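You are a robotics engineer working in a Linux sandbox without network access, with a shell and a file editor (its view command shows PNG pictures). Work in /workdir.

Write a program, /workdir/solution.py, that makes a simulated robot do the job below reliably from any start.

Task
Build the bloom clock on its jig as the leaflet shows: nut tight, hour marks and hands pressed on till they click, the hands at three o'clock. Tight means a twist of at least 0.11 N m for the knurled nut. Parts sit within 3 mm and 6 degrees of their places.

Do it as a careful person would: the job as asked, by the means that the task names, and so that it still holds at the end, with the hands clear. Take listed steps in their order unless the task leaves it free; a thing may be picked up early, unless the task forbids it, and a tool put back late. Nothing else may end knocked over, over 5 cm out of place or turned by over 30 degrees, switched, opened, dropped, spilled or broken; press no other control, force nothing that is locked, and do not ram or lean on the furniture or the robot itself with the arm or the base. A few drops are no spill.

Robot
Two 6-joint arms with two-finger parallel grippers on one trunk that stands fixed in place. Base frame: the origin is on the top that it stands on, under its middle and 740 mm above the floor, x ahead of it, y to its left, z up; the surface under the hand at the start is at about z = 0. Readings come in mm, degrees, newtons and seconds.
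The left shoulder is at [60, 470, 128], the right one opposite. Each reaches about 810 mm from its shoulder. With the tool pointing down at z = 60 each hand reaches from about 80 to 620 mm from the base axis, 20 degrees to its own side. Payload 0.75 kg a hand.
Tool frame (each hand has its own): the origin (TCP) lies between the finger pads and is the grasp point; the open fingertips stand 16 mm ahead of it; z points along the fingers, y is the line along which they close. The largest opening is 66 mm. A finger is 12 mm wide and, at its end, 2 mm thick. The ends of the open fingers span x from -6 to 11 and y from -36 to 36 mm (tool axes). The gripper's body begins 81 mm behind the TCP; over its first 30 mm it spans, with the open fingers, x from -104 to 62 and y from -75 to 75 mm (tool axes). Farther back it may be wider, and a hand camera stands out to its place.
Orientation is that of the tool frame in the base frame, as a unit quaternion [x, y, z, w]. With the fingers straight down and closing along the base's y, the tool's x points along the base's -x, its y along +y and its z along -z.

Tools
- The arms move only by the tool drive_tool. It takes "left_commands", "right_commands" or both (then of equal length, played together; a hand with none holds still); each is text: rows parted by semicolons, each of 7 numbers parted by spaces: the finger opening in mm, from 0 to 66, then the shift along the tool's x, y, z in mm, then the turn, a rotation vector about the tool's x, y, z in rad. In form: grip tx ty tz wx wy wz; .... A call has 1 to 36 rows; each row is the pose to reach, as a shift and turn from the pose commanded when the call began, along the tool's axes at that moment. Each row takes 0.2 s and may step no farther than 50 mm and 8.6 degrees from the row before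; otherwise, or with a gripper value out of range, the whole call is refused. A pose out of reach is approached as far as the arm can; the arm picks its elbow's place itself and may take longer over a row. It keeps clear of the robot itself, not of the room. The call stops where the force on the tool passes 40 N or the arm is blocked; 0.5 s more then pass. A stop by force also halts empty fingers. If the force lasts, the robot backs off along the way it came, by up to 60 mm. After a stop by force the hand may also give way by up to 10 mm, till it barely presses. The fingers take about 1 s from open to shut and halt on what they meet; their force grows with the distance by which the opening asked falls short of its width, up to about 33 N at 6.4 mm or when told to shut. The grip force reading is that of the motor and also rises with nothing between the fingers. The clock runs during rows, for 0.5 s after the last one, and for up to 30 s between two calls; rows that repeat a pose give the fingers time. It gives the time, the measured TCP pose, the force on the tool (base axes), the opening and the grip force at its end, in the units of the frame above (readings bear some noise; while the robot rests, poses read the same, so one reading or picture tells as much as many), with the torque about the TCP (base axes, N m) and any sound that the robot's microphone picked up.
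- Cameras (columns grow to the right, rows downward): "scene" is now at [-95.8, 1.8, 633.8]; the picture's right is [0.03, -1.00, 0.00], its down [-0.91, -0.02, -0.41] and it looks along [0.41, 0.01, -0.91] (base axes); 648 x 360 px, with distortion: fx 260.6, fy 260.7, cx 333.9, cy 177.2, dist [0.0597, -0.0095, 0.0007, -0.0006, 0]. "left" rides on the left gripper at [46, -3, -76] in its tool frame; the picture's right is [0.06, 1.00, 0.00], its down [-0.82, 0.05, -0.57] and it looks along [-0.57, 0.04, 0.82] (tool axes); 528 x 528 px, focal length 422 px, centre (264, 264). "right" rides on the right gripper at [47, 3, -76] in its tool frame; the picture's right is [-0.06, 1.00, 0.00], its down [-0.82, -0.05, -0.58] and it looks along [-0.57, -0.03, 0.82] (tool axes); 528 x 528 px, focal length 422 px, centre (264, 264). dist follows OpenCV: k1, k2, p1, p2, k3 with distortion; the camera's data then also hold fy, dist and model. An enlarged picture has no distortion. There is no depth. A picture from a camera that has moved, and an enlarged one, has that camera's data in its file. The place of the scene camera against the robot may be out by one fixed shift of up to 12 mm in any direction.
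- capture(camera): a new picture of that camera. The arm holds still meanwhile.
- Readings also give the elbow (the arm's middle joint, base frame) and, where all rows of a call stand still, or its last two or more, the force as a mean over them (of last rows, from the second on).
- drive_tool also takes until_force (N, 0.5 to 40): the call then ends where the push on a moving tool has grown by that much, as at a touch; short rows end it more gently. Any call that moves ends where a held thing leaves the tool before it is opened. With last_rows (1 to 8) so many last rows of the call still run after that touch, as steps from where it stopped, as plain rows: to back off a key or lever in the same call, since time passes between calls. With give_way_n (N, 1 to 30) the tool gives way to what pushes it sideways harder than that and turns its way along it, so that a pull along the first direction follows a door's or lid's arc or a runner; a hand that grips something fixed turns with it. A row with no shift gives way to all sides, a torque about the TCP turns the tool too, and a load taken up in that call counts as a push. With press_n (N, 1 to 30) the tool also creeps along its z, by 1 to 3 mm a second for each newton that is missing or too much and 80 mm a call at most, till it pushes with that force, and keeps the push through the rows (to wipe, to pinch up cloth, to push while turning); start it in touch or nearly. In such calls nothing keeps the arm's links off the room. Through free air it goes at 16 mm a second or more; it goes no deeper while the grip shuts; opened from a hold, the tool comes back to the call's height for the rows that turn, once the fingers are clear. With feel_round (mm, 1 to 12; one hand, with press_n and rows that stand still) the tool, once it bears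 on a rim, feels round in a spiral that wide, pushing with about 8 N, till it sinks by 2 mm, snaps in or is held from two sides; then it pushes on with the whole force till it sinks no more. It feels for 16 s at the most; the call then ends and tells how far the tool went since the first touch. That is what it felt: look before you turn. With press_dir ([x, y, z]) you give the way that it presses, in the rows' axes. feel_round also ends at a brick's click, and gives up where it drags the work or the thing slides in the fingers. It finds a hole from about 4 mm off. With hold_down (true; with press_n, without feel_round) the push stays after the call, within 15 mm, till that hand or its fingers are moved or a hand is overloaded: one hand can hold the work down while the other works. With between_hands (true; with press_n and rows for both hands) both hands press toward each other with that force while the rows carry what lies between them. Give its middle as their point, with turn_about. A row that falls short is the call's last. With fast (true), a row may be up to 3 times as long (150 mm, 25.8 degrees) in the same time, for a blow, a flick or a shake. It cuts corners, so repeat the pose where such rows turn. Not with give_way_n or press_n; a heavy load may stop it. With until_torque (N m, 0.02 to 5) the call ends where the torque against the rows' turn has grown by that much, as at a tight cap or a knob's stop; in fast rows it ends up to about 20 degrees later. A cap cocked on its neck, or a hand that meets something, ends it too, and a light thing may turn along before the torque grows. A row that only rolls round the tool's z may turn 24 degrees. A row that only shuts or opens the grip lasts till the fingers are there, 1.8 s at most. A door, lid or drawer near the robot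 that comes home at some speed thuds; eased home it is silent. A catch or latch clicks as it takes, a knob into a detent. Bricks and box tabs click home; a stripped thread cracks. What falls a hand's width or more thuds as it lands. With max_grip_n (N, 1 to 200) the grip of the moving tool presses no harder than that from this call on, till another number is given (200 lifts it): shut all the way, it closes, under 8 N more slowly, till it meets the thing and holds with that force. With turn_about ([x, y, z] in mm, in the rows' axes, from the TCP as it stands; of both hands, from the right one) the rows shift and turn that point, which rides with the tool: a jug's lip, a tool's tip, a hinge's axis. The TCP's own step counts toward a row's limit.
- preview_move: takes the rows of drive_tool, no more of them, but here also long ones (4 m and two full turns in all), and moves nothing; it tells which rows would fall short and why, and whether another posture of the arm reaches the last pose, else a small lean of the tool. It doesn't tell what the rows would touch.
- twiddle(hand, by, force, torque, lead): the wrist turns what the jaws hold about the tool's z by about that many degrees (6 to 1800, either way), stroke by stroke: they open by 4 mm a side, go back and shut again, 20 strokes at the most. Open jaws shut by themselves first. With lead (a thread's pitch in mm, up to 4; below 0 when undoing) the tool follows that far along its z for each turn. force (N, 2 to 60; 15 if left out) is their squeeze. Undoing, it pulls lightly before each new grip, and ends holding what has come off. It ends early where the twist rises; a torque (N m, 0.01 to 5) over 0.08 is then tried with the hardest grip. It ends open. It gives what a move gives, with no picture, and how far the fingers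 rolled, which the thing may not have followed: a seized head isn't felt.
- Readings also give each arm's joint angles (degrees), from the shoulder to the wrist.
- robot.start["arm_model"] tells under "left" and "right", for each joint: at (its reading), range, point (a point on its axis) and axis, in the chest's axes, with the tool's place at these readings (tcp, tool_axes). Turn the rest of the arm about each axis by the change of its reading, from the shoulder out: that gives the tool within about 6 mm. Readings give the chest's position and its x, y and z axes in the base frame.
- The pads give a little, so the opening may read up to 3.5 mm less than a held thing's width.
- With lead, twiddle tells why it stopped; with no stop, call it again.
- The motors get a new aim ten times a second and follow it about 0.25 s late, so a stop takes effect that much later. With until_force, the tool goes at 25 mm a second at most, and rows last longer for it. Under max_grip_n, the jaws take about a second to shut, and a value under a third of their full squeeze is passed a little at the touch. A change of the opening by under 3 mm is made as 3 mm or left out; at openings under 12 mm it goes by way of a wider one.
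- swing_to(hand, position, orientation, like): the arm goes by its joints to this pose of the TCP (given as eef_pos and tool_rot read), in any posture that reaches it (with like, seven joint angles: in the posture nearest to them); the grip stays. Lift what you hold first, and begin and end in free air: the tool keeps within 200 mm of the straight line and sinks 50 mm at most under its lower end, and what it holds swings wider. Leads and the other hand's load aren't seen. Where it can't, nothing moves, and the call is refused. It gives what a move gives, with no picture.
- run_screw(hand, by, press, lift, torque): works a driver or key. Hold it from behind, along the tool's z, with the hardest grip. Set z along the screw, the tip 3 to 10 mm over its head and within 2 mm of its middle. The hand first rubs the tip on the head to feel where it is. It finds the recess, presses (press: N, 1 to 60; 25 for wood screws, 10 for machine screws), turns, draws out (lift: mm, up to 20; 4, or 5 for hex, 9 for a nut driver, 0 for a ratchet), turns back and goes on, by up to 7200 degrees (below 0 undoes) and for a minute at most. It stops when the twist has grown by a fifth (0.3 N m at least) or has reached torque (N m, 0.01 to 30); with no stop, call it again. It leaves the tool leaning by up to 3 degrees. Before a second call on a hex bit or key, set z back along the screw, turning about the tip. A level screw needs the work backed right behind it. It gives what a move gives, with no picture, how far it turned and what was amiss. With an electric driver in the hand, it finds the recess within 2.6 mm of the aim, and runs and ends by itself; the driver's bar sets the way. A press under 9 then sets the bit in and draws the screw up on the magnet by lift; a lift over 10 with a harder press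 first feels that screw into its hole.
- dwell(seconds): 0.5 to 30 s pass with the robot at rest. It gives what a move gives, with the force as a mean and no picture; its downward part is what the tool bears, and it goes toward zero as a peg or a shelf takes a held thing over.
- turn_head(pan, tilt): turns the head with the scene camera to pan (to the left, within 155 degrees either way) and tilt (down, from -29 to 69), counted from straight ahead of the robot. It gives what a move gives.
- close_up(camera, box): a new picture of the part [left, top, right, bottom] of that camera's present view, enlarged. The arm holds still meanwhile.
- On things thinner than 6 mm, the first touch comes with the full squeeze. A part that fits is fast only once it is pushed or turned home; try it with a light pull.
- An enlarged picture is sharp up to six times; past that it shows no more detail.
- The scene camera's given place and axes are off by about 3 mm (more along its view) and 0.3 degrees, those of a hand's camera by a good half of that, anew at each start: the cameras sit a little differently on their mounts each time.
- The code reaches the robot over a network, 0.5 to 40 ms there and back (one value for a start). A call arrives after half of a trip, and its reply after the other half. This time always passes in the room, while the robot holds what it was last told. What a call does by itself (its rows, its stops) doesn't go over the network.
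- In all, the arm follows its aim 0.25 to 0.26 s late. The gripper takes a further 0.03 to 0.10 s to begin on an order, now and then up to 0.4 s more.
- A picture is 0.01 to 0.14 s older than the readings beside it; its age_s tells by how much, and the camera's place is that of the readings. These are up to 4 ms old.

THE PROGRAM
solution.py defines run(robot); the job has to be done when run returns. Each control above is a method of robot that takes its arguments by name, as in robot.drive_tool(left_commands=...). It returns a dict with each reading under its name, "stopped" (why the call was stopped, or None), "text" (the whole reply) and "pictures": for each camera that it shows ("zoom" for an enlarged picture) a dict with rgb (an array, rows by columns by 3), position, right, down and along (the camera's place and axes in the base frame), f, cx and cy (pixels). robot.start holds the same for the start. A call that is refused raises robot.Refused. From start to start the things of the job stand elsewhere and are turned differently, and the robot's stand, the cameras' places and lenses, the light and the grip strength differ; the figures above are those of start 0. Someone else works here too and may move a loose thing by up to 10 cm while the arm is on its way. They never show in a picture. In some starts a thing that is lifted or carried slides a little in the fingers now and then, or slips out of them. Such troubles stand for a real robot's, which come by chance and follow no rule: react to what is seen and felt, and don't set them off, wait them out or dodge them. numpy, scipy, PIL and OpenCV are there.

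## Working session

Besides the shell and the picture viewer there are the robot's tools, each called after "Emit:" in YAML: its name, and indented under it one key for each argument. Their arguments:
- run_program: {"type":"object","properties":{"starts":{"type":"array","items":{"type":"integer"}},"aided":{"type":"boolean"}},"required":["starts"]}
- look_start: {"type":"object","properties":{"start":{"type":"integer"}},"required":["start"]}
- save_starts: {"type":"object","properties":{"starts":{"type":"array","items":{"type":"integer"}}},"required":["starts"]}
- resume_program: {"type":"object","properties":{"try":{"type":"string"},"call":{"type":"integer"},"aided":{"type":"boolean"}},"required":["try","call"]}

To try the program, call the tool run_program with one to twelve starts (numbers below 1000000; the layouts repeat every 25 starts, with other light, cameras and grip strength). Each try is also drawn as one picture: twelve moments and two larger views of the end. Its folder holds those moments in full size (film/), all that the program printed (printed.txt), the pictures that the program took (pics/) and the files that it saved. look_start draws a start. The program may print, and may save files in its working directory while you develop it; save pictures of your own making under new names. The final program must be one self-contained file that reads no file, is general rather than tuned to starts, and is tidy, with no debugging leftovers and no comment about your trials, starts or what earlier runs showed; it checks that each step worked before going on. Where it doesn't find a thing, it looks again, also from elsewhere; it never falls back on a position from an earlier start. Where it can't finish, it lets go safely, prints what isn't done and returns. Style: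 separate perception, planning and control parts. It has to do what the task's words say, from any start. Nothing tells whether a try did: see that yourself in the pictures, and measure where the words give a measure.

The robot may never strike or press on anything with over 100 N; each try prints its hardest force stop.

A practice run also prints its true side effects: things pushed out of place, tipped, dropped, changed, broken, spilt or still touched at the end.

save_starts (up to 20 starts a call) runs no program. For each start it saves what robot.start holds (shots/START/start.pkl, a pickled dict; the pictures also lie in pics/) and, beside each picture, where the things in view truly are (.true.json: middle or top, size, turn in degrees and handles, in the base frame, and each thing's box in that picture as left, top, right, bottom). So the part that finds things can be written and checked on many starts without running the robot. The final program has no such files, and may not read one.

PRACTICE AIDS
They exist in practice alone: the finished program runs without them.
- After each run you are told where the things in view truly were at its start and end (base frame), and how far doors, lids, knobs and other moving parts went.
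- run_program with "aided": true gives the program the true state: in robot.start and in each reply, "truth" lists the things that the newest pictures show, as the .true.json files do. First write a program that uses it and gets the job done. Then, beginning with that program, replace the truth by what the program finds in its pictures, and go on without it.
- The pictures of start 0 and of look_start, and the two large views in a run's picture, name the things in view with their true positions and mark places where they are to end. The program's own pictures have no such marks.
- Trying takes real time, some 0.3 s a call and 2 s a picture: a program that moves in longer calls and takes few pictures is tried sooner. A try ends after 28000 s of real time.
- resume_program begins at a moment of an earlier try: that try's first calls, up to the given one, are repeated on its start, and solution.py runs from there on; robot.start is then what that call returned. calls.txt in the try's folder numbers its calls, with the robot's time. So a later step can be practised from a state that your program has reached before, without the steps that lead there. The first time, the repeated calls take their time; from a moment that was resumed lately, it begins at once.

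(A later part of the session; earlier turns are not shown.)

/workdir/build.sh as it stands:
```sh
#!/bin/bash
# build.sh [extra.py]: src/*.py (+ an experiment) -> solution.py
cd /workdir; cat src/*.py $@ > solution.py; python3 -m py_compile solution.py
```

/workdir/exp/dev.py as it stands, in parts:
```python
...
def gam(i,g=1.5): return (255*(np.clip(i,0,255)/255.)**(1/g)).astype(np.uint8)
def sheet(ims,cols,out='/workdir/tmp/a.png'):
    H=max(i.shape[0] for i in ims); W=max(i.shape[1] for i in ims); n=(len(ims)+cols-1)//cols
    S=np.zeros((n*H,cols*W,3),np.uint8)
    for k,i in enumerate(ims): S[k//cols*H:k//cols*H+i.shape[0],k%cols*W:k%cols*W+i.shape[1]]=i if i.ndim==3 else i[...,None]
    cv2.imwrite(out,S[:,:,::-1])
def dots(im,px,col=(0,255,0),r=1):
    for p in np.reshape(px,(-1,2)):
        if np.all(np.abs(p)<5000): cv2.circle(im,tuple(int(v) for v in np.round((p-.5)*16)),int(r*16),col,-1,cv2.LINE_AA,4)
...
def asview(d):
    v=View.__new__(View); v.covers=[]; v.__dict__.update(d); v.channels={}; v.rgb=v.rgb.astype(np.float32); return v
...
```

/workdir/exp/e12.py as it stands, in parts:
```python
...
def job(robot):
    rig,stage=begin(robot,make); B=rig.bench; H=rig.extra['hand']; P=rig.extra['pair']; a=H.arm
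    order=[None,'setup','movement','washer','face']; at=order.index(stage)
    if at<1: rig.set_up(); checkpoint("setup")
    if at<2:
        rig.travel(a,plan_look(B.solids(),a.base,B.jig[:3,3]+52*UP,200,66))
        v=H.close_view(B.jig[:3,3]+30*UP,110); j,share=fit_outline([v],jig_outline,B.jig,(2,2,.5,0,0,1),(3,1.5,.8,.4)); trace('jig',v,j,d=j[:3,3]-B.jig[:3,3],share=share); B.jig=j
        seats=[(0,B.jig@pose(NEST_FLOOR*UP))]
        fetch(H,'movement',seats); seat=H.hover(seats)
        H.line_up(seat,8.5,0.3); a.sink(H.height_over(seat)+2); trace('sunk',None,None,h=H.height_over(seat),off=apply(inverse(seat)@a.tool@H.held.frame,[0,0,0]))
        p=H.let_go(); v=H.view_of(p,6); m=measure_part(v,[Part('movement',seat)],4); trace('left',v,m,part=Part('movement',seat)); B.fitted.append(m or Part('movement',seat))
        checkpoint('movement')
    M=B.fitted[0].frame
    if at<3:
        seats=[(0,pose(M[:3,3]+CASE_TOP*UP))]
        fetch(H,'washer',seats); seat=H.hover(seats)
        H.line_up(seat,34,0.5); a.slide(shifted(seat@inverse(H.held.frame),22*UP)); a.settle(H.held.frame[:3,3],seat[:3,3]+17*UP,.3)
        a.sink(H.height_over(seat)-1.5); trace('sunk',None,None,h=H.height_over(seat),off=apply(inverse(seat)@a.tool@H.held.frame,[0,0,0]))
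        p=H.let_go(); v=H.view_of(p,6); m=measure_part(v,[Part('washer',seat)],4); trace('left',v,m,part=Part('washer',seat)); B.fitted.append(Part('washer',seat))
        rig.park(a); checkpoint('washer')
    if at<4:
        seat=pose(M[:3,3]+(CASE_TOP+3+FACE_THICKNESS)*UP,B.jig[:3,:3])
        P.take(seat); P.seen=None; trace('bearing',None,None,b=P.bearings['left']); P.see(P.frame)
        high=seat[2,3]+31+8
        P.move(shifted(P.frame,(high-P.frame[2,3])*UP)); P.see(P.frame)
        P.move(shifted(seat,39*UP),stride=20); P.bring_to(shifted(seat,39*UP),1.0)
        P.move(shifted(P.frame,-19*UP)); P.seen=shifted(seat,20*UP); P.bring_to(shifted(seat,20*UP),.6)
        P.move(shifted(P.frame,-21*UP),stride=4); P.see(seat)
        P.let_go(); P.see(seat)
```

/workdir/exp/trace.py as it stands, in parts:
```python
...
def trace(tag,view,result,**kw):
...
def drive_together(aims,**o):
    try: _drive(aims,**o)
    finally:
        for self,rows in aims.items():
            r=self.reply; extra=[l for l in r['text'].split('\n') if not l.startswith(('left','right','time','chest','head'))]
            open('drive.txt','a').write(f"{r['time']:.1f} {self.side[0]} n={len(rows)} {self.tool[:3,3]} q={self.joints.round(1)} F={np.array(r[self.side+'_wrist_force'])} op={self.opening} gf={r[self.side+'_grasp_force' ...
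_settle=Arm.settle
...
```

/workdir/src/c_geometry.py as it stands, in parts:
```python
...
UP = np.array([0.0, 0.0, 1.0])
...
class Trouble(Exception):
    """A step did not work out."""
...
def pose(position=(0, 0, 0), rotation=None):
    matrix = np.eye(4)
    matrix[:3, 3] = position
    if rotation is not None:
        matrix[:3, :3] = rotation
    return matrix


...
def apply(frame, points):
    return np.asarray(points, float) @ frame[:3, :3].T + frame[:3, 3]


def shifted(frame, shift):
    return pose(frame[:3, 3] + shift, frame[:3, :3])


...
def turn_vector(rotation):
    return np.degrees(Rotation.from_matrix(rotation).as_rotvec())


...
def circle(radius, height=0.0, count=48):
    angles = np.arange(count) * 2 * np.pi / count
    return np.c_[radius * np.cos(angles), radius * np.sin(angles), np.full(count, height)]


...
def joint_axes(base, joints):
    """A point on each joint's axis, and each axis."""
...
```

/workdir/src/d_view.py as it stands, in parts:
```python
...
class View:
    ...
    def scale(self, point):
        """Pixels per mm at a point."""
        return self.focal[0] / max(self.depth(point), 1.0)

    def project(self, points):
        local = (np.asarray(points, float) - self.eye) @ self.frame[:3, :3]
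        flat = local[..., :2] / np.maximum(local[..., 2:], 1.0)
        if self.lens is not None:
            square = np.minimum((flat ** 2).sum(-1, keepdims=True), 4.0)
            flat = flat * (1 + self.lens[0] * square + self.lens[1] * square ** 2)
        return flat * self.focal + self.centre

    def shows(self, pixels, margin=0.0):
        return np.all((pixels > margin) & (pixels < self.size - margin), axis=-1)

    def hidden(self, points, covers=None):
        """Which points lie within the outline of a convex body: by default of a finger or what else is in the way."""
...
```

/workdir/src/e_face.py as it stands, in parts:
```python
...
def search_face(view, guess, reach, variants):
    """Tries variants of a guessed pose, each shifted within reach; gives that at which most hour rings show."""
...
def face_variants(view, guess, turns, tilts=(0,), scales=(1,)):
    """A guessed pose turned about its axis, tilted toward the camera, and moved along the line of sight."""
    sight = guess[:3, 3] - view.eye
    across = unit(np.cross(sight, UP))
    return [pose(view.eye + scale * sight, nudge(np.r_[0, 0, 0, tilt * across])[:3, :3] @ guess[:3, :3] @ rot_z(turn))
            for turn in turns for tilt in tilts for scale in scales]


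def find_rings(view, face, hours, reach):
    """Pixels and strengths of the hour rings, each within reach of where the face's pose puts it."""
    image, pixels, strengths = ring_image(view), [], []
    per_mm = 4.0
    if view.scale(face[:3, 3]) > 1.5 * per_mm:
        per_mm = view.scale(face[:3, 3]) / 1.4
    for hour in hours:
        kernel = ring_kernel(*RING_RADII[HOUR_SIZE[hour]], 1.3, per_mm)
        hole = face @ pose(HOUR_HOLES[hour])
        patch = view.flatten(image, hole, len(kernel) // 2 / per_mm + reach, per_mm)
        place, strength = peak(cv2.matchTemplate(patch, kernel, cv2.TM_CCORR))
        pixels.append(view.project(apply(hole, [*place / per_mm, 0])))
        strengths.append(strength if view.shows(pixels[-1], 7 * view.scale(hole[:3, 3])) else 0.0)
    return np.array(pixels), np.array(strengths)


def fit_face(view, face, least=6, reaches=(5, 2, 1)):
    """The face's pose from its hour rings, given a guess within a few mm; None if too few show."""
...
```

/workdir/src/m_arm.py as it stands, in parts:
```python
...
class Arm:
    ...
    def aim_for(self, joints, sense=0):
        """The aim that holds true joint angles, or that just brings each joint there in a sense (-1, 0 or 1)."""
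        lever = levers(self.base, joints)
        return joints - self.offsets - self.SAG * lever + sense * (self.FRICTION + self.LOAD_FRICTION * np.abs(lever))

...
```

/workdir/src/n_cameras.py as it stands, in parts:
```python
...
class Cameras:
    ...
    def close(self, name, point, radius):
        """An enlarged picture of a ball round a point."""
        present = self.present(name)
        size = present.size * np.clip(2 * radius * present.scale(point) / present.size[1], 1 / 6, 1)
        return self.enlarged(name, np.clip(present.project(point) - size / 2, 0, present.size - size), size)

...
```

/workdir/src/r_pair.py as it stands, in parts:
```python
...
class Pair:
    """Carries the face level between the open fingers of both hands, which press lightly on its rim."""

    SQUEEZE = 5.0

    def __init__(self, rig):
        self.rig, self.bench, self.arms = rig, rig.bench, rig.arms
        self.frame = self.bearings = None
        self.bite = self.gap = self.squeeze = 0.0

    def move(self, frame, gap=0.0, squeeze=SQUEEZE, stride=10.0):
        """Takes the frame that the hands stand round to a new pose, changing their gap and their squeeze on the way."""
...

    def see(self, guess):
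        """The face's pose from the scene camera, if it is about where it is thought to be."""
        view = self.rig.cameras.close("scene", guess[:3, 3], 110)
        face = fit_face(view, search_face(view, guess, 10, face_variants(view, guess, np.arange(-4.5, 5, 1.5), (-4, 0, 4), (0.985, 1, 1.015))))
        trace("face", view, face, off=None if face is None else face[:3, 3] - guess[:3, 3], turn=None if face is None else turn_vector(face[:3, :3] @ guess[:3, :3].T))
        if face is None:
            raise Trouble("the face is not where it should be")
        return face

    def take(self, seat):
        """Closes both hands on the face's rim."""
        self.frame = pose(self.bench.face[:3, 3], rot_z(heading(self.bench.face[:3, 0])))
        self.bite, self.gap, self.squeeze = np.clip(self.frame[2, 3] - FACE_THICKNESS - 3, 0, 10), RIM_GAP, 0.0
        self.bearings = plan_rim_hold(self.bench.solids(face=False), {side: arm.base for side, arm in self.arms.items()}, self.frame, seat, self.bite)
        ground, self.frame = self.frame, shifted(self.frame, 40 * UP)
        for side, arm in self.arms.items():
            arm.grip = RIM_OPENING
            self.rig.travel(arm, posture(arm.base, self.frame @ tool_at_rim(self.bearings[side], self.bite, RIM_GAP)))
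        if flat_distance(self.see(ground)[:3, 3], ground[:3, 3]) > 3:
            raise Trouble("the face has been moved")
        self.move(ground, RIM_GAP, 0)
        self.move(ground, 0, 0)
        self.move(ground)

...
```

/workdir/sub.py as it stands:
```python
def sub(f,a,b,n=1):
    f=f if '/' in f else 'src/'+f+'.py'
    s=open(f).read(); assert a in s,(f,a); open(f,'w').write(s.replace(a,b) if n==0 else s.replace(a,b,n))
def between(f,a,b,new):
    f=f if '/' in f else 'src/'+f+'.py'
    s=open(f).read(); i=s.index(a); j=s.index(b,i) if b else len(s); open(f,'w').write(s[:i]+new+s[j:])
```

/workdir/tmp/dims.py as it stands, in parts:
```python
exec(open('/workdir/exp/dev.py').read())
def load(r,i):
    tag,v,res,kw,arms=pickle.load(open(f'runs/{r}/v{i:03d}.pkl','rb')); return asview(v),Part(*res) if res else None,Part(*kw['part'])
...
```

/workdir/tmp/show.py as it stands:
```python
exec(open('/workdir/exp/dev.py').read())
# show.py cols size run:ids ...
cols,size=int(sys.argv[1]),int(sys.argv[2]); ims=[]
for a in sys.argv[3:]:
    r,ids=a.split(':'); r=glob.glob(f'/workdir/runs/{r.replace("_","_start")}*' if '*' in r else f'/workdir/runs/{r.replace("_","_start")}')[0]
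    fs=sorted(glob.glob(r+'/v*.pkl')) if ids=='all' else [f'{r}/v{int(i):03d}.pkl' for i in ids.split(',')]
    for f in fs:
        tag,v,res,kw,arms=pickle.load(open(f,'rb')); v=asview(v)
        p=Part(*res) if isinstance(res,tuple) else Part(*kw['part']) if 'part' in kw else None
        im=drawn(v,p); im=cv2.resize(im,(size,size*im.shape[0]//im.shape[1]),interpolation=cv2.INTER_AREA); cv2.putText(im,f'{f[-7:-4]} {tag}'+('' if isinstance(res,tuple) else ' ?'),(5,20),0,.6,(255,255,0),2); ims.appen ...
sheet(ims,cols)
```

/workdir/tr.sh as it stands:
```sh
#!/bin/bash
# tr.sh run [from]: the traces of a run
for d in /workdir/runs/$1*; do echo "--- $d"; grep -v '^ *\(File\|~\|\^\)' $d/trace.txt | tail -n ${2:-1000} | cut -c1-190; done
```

```bash
cd /workdir; ./tr.sh 023; tail -30 runs/023_start0/drive.txt
```

```text
--- /workdir/runs/023_start0
 10 t=151 examine washer [ 358.67 -353.93   21.  ] tilt 0.0 ([(1.0, 'wa', 0)], 1.0) d=[1.1  0.28 0.  ] [0. 0. 0.]
 11 t=153 hover washer [ 358.22 -354.     21.  ] tilt 0.0 ([(1.0, 'wa', 0)], 1.0) d=[-0.46 -0.06  0.  ] [0. 0. 0.]
 12 t=156 settle ok=1.0 secs=1.2 miss=[ 0.14 -0.39  0.1 ]
 13 t=159 gripped opening=25.0 off=[-0.12  0.05  0.2 ]
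 14 t=161 held washer [ 357.06 -354.53   48.72] tilt 0.6 ([(1.0, 'wa', 1)], 1.0) d=[-0.22  0.37  0.51] [-0.12  0.51 -0.  ]
 15 t=165 held washer [320.82 -44.37 104.31] tilt 0.4 ([(1.0, 'wa', 0)], 1.0) d=[-0.01 -0.01 -0.01] [ 0.06 -0.31  0.  ]
 16 t=167 settle ok=1.0 secs=0.0 miss=[-0.24  0.06 -1.71]
 17 t=170 settle ok=1.0 secs=1.1 miss=[-0.19 -0.47 -5.59]
 18 t=172 sunk h=2.87 off=[-1.1  -1.13  2.87]
 19 t=176 left washer [308.67 -57.91  54.63] tilt 0.0 ([(0.63, 'wa', 0)], 0.94) d=[-0.29 -0.9   0.  ] [0. 0. 0.]
== checkpoint washer call 154 t=181.6
 20 t=193 face off=nan turn=nan
Traceback (most recent call last):
<run_path>.Trouble: the face is not where it should be
147.2 r n=18 [ 297.94 -377.92  300.22] q=[ 22.  -18.1  94.2  -0.3 103.1  22. ] F=[2.4 1.9 1.2] op=16.2 gf=0.0  
151.0 r n=9 [ 324.41 -363.23  115.17] q=[ 22.6  -9.3 121.8  -0.3  67.    7.8] F=[-4.6 -2.2 -3. ] op=50.2 gf=0.1  
152.9 r n=6 [ 360.96 -352.95   66.34] q=[ 21.7   1.9 119.3  -0.2  58.4   7.3] F=[-6.  -1.4 -2.8] op=38.2 gf=0.1  
155.0 r n=8 [ 361.72 -353.53   41.06] q=[ 21.5   4.7 121.4  -0.1  53.3   6.7] F=[ 2.3  0.7 -1. ] op=38.2 gf=0.0  
156.2 r n=3 [ 361.51 -352.7    37.58] q=[ 21.7   5.3 121.4  -0.2  53.1   6.8] F=[-2.1 -1.5 -3. ] op=38.2 gf=0.2  
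158.6 r n=2 [ 361.72 -353.01   37.49] q=[ 21.6   5.3 121.5  -0.2  52.9   6.7] F=[6.3 2.8 2.7] op=25.0 gf=6.8  
160.7 r n=8 [ 360.57 -353.55   64.78] q=[ 21.7   2.1 119.4  -0.3  58.4   6.7] F=[-2.9 -1.6 -3.5] op=25.0 gf=6.4  
164.8 r n=16 [323.27 -41.9  120.42] q=[58.6 31.3 64.4 -0.6 83.8 13.5] F=[-2.3 -3.8 -2.8] op=25.0 gf=6.4  
166.7 r n=7 [311.76 -54.49 106.42] q=[58.9 28.4 71.9 -0.5 79.7 14. ] F=[ 3.1  4.5 -0.2] op=25.0 gf=6.6  
168.5 r n=6 [311.49 -54.29  93.2 ] q=[58.9 28.9 73.6 -0.4 77.4 14. ] F=[-3.5 -4.3 -3.3] op=25.0 gf=6.4  
169.6 r n=3 [311.69 -54.    93.31] q=[58.9 28.9 73.5 -0.5 77.3 14. ] F=[3.3 5.1 0.6] op=25.0 gf=6.1  
172.3 r n=11 [311.44 -55.44  73.44] q=[58.8 31.3 73.4 -0.5 77.3 13.9] F=[-4.9 -8.1  1.6] op=25.0 gf=7.1  
173.1 r n=1 [311.44 -55.34  73.13] q=[58.8 31.4 73.4 -0.5 77.3 13.9] F=[-2.2 -3.4 -4. ] op=25.0 gf=6.5  
174.2 r n=2 [311.43 -55.55  73.31] q=[58.9 31.4 73.4 -0.6 77.4 14. ] F=[-1.7 -4.  -2.3] op=33.9 gf=0.1  
176.3 r n=8 [312.17 -54.66 100.68] q=[58.9 30.3 69.8 -0.7 82.1 13.9] F=[ 5.9 11.3  2.7] op=33.9 gf=0.2  
180.6 r n=18 [ 297.46 -378.34  300.96] q=[ 21.8 -18.2  94.2  -0.  103.2  21.6] F=[ 0.1  1.3 -0.1] op=33.9 gf=0.0  
187.8 l n=25 [306.37 264.91  88.23] q=[-25.    1.9 120.4 -28.3  65.2 112.9] F=[ 0.8 -0.5  0.3] op=49.9 gf=0.0  
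192.6 r n=21 [192.42  93.42  89.18] q=[ 80.3  32.6  72.4 -14.1  51.8  30.4] F=[ 0.  -2.2 -0.7] op=49.9 gf=0.0  
```

```bash
cd /workdir; python3 tmp/show.py 3 600 023_0:15,19,20
```

```text
(no output)
```

View /workdir/tmp/a.png

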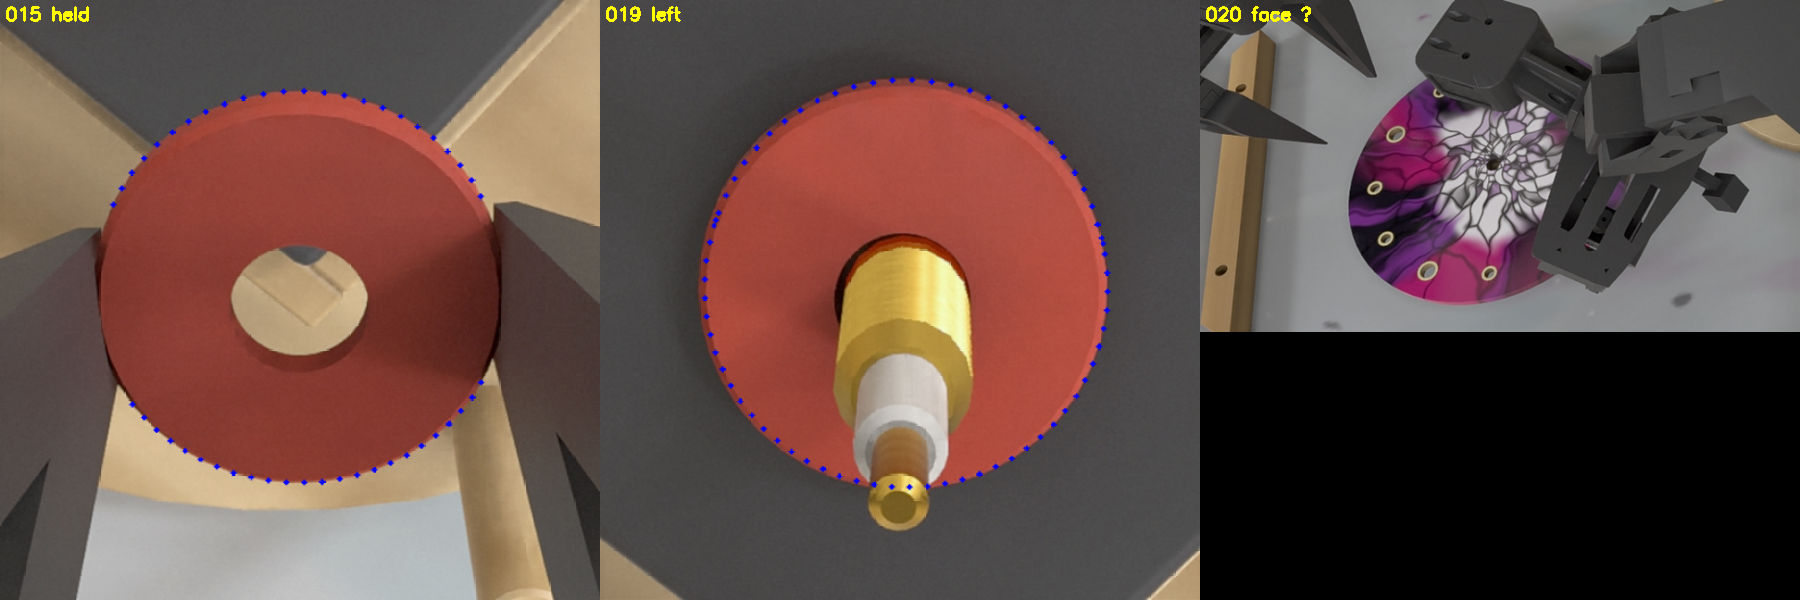

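```bash
cd /workdir; python3 - <<'EOF'
from sub import *
between('r_pair','    def see(','    def take(','''    def see(self, guess):
        """The face's pose as the cameras see it, if it is about where it is thought to be."""
        faces = []
        for name in (*self.arms, "scene"):
            view = self.rig.cameras.close(name, guess[:3, 3], 110 if name == "scene" else 85)
            face = fit_face(view, search_face(view, guess, 8, face_variants(view, guess, np.arange(-4.5, 5, 1.5), (-2, 0, 2))), 5)
            trace("face " + name, view, face, off=None if face is None else face[:3, 3] - guess[:3, 3], turn=None if face is None else turn_vector(face[:3, :3] @ guess[:3, :3].T))
            faces += [face] * (face is not None)
        if not faces:
            raise Trouble("the face is not where it should be")
        return pose(np.mean([face[:3, 3] for face in faces], 0), faces[0][:3, :3])

''')
sub('e_face','''if view.shows(pixels[-1], 7 * view.scale(hole[:3, 3])) else''','''if view.shows(pixels[-1], 7 * view.scale(hole[:3, 3])) and not view.hidden(apply(hole, circle(5, 0, 6))).any() else''')
EOF
./build.sh exp/trace.py exp/e12.py
```

```text
(no output)
```

Emit:
resume_program:
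  try: "023_start0"
  call: 154

```text
start 0: the program ran to its end; ended at 226 s after 49 calls; force stops 0; side effects: none; picture: runs/024_start0/film.png
truly, at the start (base frame, mm): clock movement middle [197.0, -165.0, 25.0], turned 7.0 degrees; rubber washer middle [353.0, -357.0, 23.0], turned -90.0 degrees; painted clock face middle [250.0, 177.0, 48.0], turned -124.0 degrees; knurled nut middle [252.0, -284.0, 5.0], turned -14.0 degrees; large hour mark middle [427.0, -141.0, 7.0], turned -92.0 degrees; small hour mark middle [233.0, -239.0, 7.0], turned -153.0 degrees; large hour mark middle [454.0, -228.0, 7.0], turned -1.0 degrees; small hour mark middle [317.0, -283.0, 14.0], turned -90.0 degrees; small hour mark middle [269.0, -338.0, 7.0], turned -66.0 degrees; large hour mark middle [494.0, -352.0, 7.0], turned 22.0 degrees; small hour mark middle [272.0, -184.0, 7.0], turned 124.0 degrees; small hour mark middle [353.0, -247.0, 14.0], turned -90.0 degrees; large hour mark middle [389.0, -319.0, 14.0], turned -90.0 degrees; small hour mark middle [353.0, -283.0, 14.0], turned -90.0 degrees; small hour mark middle [466.0, -282.0, 7.0], turned -144.0 degrees; hour hand middle [148.0, -296.0, 4.0], turned 35.0 degrees
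truly, at the end (base frame, mm): clock movement middle [309.0, -62.0, 69.0], turned 0.0 degrees; painted clock face middle [309.0, -62.0, 67.0], turned -90.0 degrees; knurled nut middle [252.0, -284.0, 5.0], turned -14.0 degrees; large hour mark middle [427.0, -141.0, 7.0], turned -92.0 degrees; small hour mark middle [310.0, -161.0, 7.0], turned 172.0 degrees; small hour mark middle [233.0, -239.0, 7.0], turned -153.0 degrees; large hour mark middle [454.0, -228.0, 7.0], turned -1.0 degrees; small hour mark middle [317.0, -283.0, 14.0], turned -90.0 degrees; large hour mark middle [494.0, -352.0, 7.0], turned 22.0 degrees; small hour mark middle [272.0, -184.0, 7.0], turned 124.0 degrees; large hour mark middle [389.0, -319.0, 14.0], turned -90.0 degrees; hour hand middle [148.0, -296.0, 4.0], turned 35.0 degrees; minute hand middle [218.0, -434.0, 4.0], turned -146.0 degrees; pin holder middle [353.0, -283.0, 13.0], turned -90.0 degrees; face rest middle [250.0, 177.0, 23.0], turned -124.0 degrees; leaflet middle [601.0, -87.0, 133.0], turned -87.0 degrees
resumed /workdir/ckpt/023_start0_154_181.6.pkl 181.6
```

```bash
cd /workdir; ./tr.sh 024; tail -30 runs/024_start0/drive.txt
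```

```text
--- /workdir/runs/024_start0
 20 t=193 face left off=[ 0.03 -0.37 -0.17] turn=[-0.01 -0.01  0.1 ]
 21 t=193 face right off=[-0.34 -0.04 -0.5 ] turn=[-0.06  0.02  0.02]
 22 t=193 face scene off=[-0.17 -0.06  0.37] turn=[-0.02  0.09 -0.01]
 23 t=200 bearing b=90.0
 24 t=200 face left off=[ 0.94 -2.71  0.19] turn=[ 0.17 -0.32  0.53]
 25 t=200 face right off=[ 0.39 -1.14 -0.07] turn=[ 0.35 -0.14  0.48]
 26 t=200 face scene off=[ 0.46 -1.9   1.03] turn=[ 0.19 -0.12  0.39]
 27 t=203 face left off=nan turn=nan
 28 t=203 face right off=nan turn=nan
 29 t=203 face scene off=[ 0.57 -6.1  -5.39] turn=[ 5.11 -3.47  1.16]
 30 t=207 face left off=nan turn=nan
 31 t=207 face right off=nan turn=nan
 32 t=207 face scene off=[-4.16  2.9  -0.38] turn=[-3.77  2.87  0.29]
 33 t=209 face left off=nan turn=nan
 34 t=209 face right off=nan turn=nan
 35 t=209 face scene off=[-0.33 -1.56  0.12] turn=[-3.48  2.81  0.14]
 36 t=211 face left off=nan turn=nan
 37 t=211 face right off=nan turn=nan
 38 t=211 face scene off=[ 0.3  -1.33 -0.23] turn=[-3.31  2.72  0.06]
 39 t=212 face left off=nan turn=nan
 40 t=212 face right off=nan turn=nan
 41 t=212 face scene off=[0.12 0.1  0.13] turn=[-3.4   2.57 -0.02]
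 42 t=214 face left off=nan turn=nan
 43 t=214 face right off=nan turn=nan
 44 t=214 face scene off=[1.06 1.15 1.4 ] turn=[-3.09  2.64  0.06]
 45 t=216 face left off=nan turn=nan
 46 t=216 face right off=nan turn=nan
 47 t=216 face scene off=[-0.41  0.37 -0.88] turn=[-2.89  2.53  0.06]
 48 t=219 face left off=nan turn=nan
 49 t=219 face right off=nan turn=nan
 50 t=219 face scene off=[ 0.86 -1.1   8.12] turn=[ 0.86  0.51 -0.62]
 51 t=226 face left off=nan turn=nan
 52 t=226 face right off=nan turn=nan
 53 t=226 face scene off=[ 0.97 -1.95  7.68] turn=[ 4.07  0.12 -0.52]
187.7 l n=25 [307.17 265.21  88.65] q=[-24.9   2.1 120.2 -28.2  65.4 112.6] F=[ 1.1 -1.5 -0.7] op=49.9 gf=0.1  
192.6 r n=21 [192.01  93.92  88.79] q=[ 80.3  32.8  72.2 -14.   51.9  30.5] F=[-0.9 -2.1 -1. ] op=49.9 gf=0.0  
195.2 l n=9 [306.73 264.92  49.11] q=[-24.9   6.5 123.5 -30.3  58.3 116.7] F=[ 4.  -0.8  1.4] op=49.9 gf=0.1  
195.2 r n=9 [192.3   94.21  48.85] q=[ 80.3  35.4  75.6 -15.4  45.9  32.6] F=[0.7 3.3 0.8] op=49.9 gf=0.0  
197.3 l n=8 [301.55 257.75  48.12] q=[-26.4   6.5 123.9 -30.8  57.6 116.1] F=[-0.5  0.6 -2.6] op=49.9 gf=0.4  
197.3 r n=8 [196.59 100.94  47.73] q=[ 79.9  37.   73.  -14.8  46.9  31.7] F=[-0.8 -1.2 -1. ] op=49.9 gf=0.3  
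199.9 l n=10 [301.86 255.67  49.17] q=[-26.4   6.4 123.9 -31.6  57.5 116.4] F=[15.1 16.2 -1.9] op=50.6 gf=1.3  
199.9 r n=10 [197.66 100.52  47.23] q=[ 79.9  37.   73.  -15.5  47.   31.5] F=[-9.1 -2.1  3.7] op=50.4 gf=1.8  
202.8 l n=10 [300.36 251.75 103.38] q=[-26.5   0.4 119.6 -30.2  66.4 110.4] F=[12.5 14.8 -0.1] op=50.6 gf=1.8  
202.8 r n=10 [198.78  96.84  83.98] q=[ 79.9  35.   68.9 -14.2  54.7  29. ] F=[-13.  -27.3  -8.4] op=50.7 gf=2.7  
207.1 l n=18 [304.2   38.72  93.78] q=[-54.8  18.6  95.7 -21.3  46.9  46.3] F=[-2.3 23.2 -4.3] op=50.9 gf=2.7  
207.1 r n=18 [ 307.11 -146.73  100.21] q=[ 43.3   4.  113.9  27.2  46.6 -63.4] F=[  3.9 -10.8   0.7] op=50.4 gf=1.4  
208.9 l n=5 [307.73  34.53  94.93] q=[-54.8  19.5  93.9 -21.   47.9  46.1] F=[-0.5 18.  -2.9] op=50.9 gf=2.5  
208.9 r n=5 [ 310.64 -151.31   99.95] q=[ 42.2   4.  114.1  27.7  46.9 -64.5] F=[  3.3 -16.    1.9] op=50.6 gf=2.0  
210.7 l n=5 [308.56  34.74  94.74] q=[-54.6  19.5  94.1 -21.3  47.5  46.5] F=[ 4.2 13.8 -1.9] op=50.9 gf=2.2  
210.7 r n=5 [ 311.34 -150.9    99.33] q=[ 42.2   4.2 113.9  27.7  47.  -64.4] F=[ -1.9 -22.6  -2.4] op=50.4 gf=1.8  
212.4 l n=5 [308.71  36.25  94.9 ] q=[-54.6  19.3  94.4 -21.   47.5  46.5] F=[-0.4 18.9 -4.8] op=50.9 gf=2.8  
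212.4 r n=5 [ 311.06 -149.68   99.76] q=[ 42.5   4.2 113.8  27.3  46.8 -63.8] F=[ -2.4 -21.   -0.7] op=50.4 gf=1.8  
214.4 l n=6 [309.3   37.3   77.81] q=[-54.4  20.6  95.9 -22.2  45.   48.1] F=[ 1.5 16.4 -0.9] op=50.9 gf=3.1  
214.4 r n=6 [ 312.   -148.62   81.57] q=[ 42.5   6.2 115.1  28.9  44.1 -66.2] F=[  3.7 -15.1   2.5] op=50.4 gf=1.6  
216.2 l n=5 [307.97  36.45  75.86] q=[-54.7  20.6  96.3 -22.   44.3  47.9] F=[-3.8 24.3 -5.6] op=50.9 gf=2.6  
216.2 r n=5 [ 310.47 -149.25   79.14] q=[ 42.6   6.2 115.7  29.3  43.4 -66.5] F=[  7.3 -13.5   1.9] op=50.4 gf=2.0  
218.9 l n=10 [309.37  33.85  64.88] q=[-54.7  21.7  97.2 -23.2  41.7  49.3] F=[-0.8 21.9  6.8] op=50.9 gf=2.7  
218.9 r n=10 [ 310.83 -150.17   61.43] q=[ 42.5   8.  117.3  31.   40.3 -68.7] F=[  0.9 -20.1   5.4] op=50.6 gf=1.5  
221.7 l n=10 [311.4   34.24  64.39] q=[-54.7  21.6  97.4 -22.9  41.   49.6] F=[-3.1  2.1  1. ] op=49.9 gf=0.1  
221.7 r n=10 [ 312.07 -151.61   60.79] q=[ 42.5   8.  117.2  30.1  40.3 -69.1] F=[-1.7 -0.8  0.2] op=49.9 gf=0.1  
223.8 l n=8 [311.55  44.6   58.51] q=[-54.   21.1  99.2 -22.8  40.7  50.4] F=[ 2.8 -3.7 -1.9] op=49.9 gf=0.1  
223.8 r n=8 [ 313.36 -159.84   58.33] q=[ 41.4   7.5 118.4  30.5  40.  -70.6] F=[7.2 7.8 0.6] op=49.9 gf=0.0  
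226.2 l n=9 [311.49  45.08  97.36] q=[-53.9  17.9  95.9 -20.5  47.1  47. ] F=[ 1.1  0.2 -1.9] op=49.9 gf=0.1  
226.2 r n=9 [ 313.43 -160.4    97.77] q=[ 41.5   3.3 115.1  26.4  46.6 -65. ] F=[7.5 6.1 0.5] op=49.9 gf=0.0  
```

```bash
cd /workdir; python3 tmp/show.py 4 450 024_0:24,25,27,28,45,46,48,49,51,52,50,53
```

```text
(no output)
```

View /workdir/tmp/a.png

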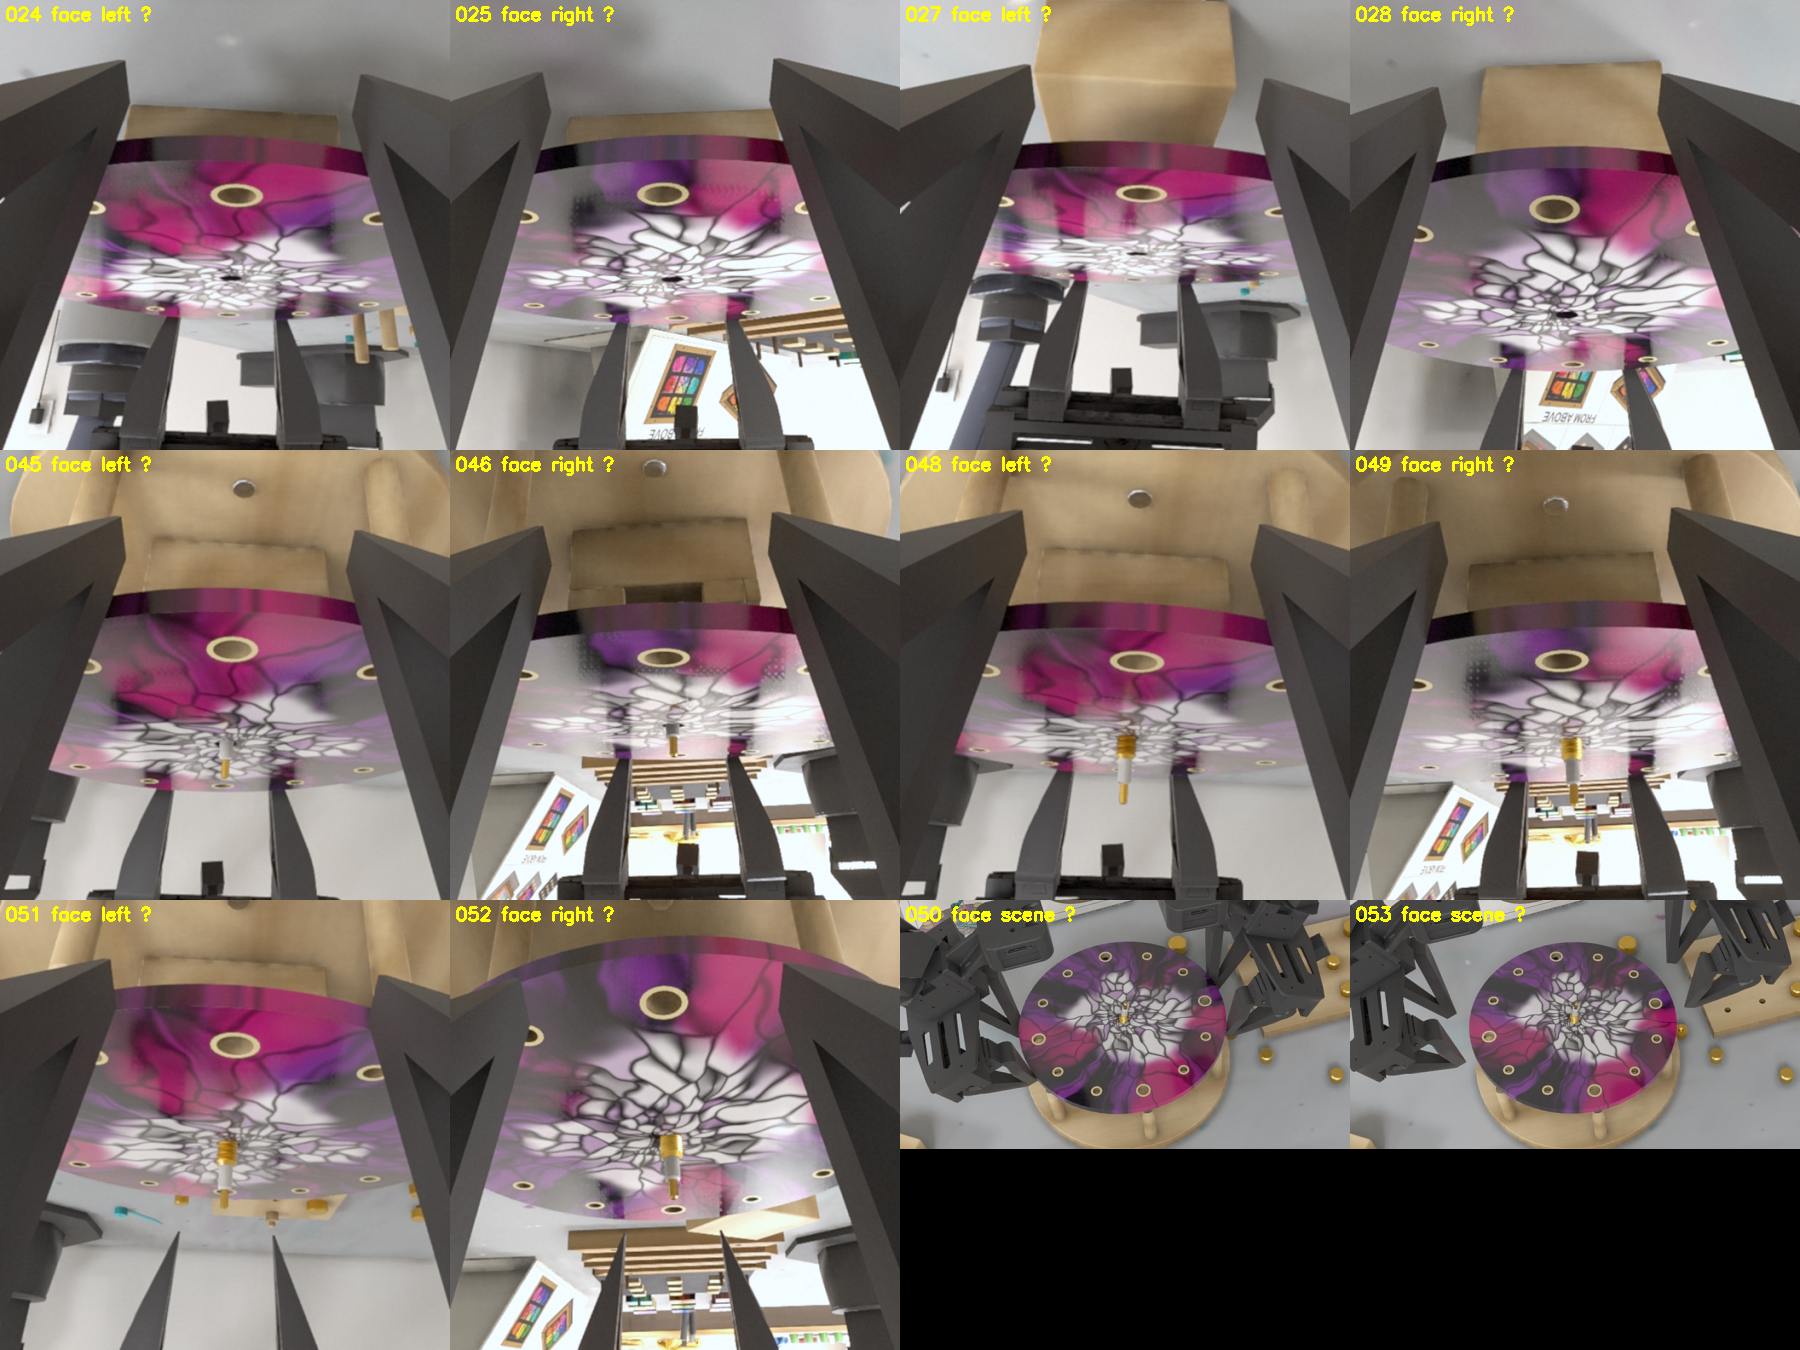

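```bash
cd /workdir; python3 - <<'EOF'
exec(open('/workdir/exp/dev.py').read())
M=pose([308.97,-57,40]); ims=[]
for i in (39,40,42,43,45,46,48,49,51,52,41,44,47,50,53):
    tag,v,res,kw,arms=pickle.load(open(f'runs/024_start0/v{i:03d}.pkl','rb')); v=asview(v)
    im=gam(v.rgb,1.2).copy(); dots(im,v.project(apply(M,[[0,0,z] for z in (50,42.6,32.7,25,16,0)])),(0,255,0),1.5)
    c=v.project(apply(M,[0,0,30])).astype(int); r=int(32*v.scale(M[:3,3])); im=cv2.getRectSubPix(im,(2*r,2*r),tuple(map(float,c)))
    im=cv2.resize(im,(340,340),interpolation=cv2.INTER_CUBIC); cv2.putText(im,f'{i} {tag}',(5,20),0,.6,(255,255,0),2); ims.append(im)
sheet(ims,5)
EOF
```

```text
(no output)
```

View /workdir/tmp/a.png

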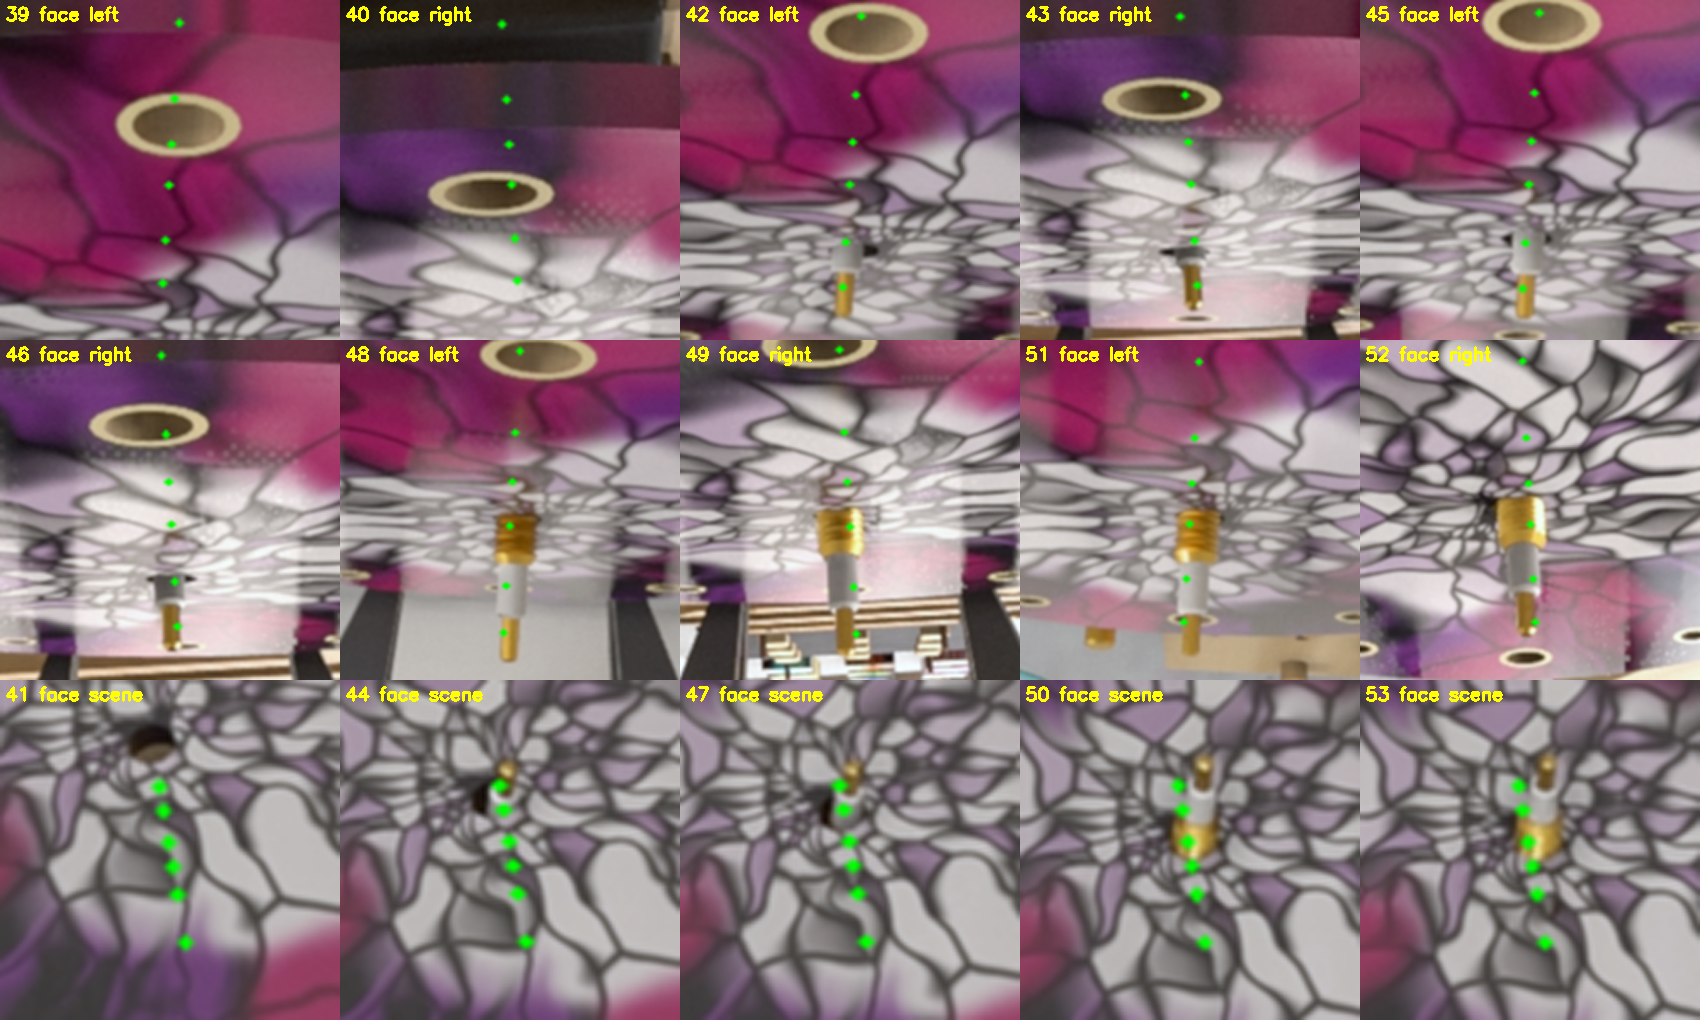

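```bash
cd /workdir; python3 - <<'EOF'
from sub import *
sub('exp/trace.py','''            open('drive.txt','a')''','''            P_,A_=joint_axes(self.stated_base,self.read); F_=np.array(r[self.side+'_wrist_force']); tau=-((np.cross(self.stated[:3,3]-P_,F_)/1000+r[self.side+'_ft_torque'])*A_).sum(1)
            open('tau.txt','a').write(' '.join(f'{x:.3f}' for x in (r['time'],self.side=='right',*tau,*(self.aim-self.aim_for(self.joints)),*self.joints))+'\\n')
            open('drive.txt','a')''')
between('exp/e12.py','        high=seat',None,'''        P.move(shifted(P.frame,(seat[2,3]+60-P.frame[2,3])*UP)); P.see(P.frame)
        P.move(shifted(seat,60*UP),stride=20); P.see(P.frame)
        for f in (3,1.5,3,7,3): P.move(P.frame,0,f); P.see(P.frame)
''')
sub('r_pair','SQUEEZE = 5.0','SQUEEZE = 3.0')
sub('r_pair','''for name in (*self.arms, "scene"):''','''for name in ("scene",):''')
sub('r_pair','(-2, 0, 2))), 5)','(-4, 0, 4))), 5)')
EOF
./build.sh exp/trace.py exp/e12.py
```

```text
(no output)
```

Emit:
resume_program:
  try: "023_start0"
  call: 154

```text
start 0: the program ran to its end; ended at 217 s after 21 calls; force stops 0; side effects: ck face is still touched; picture: runs/025_start0/film.png
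truly, at the start (base frame, mm): clock movement middle [197.0, -165.0, 25.0], turned 7.0 degrees; rubber washer middle [353.0, -357.0, 23.0], turned -90.0 degrees; painted clock face middle [250.0, 177.0, 48.0], turned -124.0 degrees; knurled nut middle [252.0, -284.0, 5.0], turned -14.0 degrees; large hour mark middle [427.0, -141.0, 7.0], turned -92.0 degrees; small hour mark middle [233.0, -239.0, 7.0], turned -153.0 degrees; large hour mark middle [454.0, -228.0, 7.0], turned -1.0 degrees; small hour mark middle [317.0, -283.0, 14.0], turned -90.0 degrees; small hour mark middle [269.0, -338.0, 7.0], turned -66.0 degrees; large hour mark middle [494.0, -352.0, 7.0], turned 22.0 degrees; small hour mark middle [272.0, -184.0, 7.0], turned 124.0 degrees; small hour mark middle [353.0, -247.0, 14.0], turned -90.0 degrees; large hour mark middle [389.0, -319.0, 14.0], turned -90.0 degrees; small hour mark middle [353.0, -283.0, 14.0], turned -90.0 degrees; small hour mark middle [466.0, -282.0, 7.0], turned -144.0 degrees; hour hand middle [148.0, -296.0, 4.0], turned 35.0 degrees
truly, at the end (base frame, mm): clock movement middle [307.0, -61.0, 65.0], turned 0.0 degrees; rubber washer middle [307.0, -61.0, 58.0], turned -60.0 degrees; painted clock face middle [305.0, -59.0, 119.0], turned -90.0 degrees; knurled nut middle [252.0, -284.0, 5.0], turned -14.0 degrees; small hour mark middle [310.0, -161.0, 7.0], turned 172.0 degrees; small hour mark middle [233.0, -239.0, 7.0], turned -153.0 degrees; large hour mark middle [454.0, -228.0, 7.0], turned -1.0 degrees; small hour mark middle [317.0, -283.0, 14.0], turned -90.0 degrees; large hour mark middle [494.0, -352.0, 7.0], turned 22.0 degrees; small hour mark middle [272.0, -184.0, 7.0], turned 124.0 degrees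; small hour mark middle [353.0, -247.0, 14.0], turned -90.0 degrees; large hour mark middle [389.0, -319.0, 14.0], turned -90.0 degrees; small hour mark middle [353.0, -283.0, 14.0], turned -90.0 degrees; hour hand middle [148.0, -296.0, 4.0], turned 35.0 degrees; minute hand middle [218.0, -434.0, 4.0], turned -146.0 degrees; pin holder middle [353.0, -283.0, 13.0], turned -90.0 degrees
resumed /workdir/ckpt/023_start0_154_181.6.pkl 181.6
```

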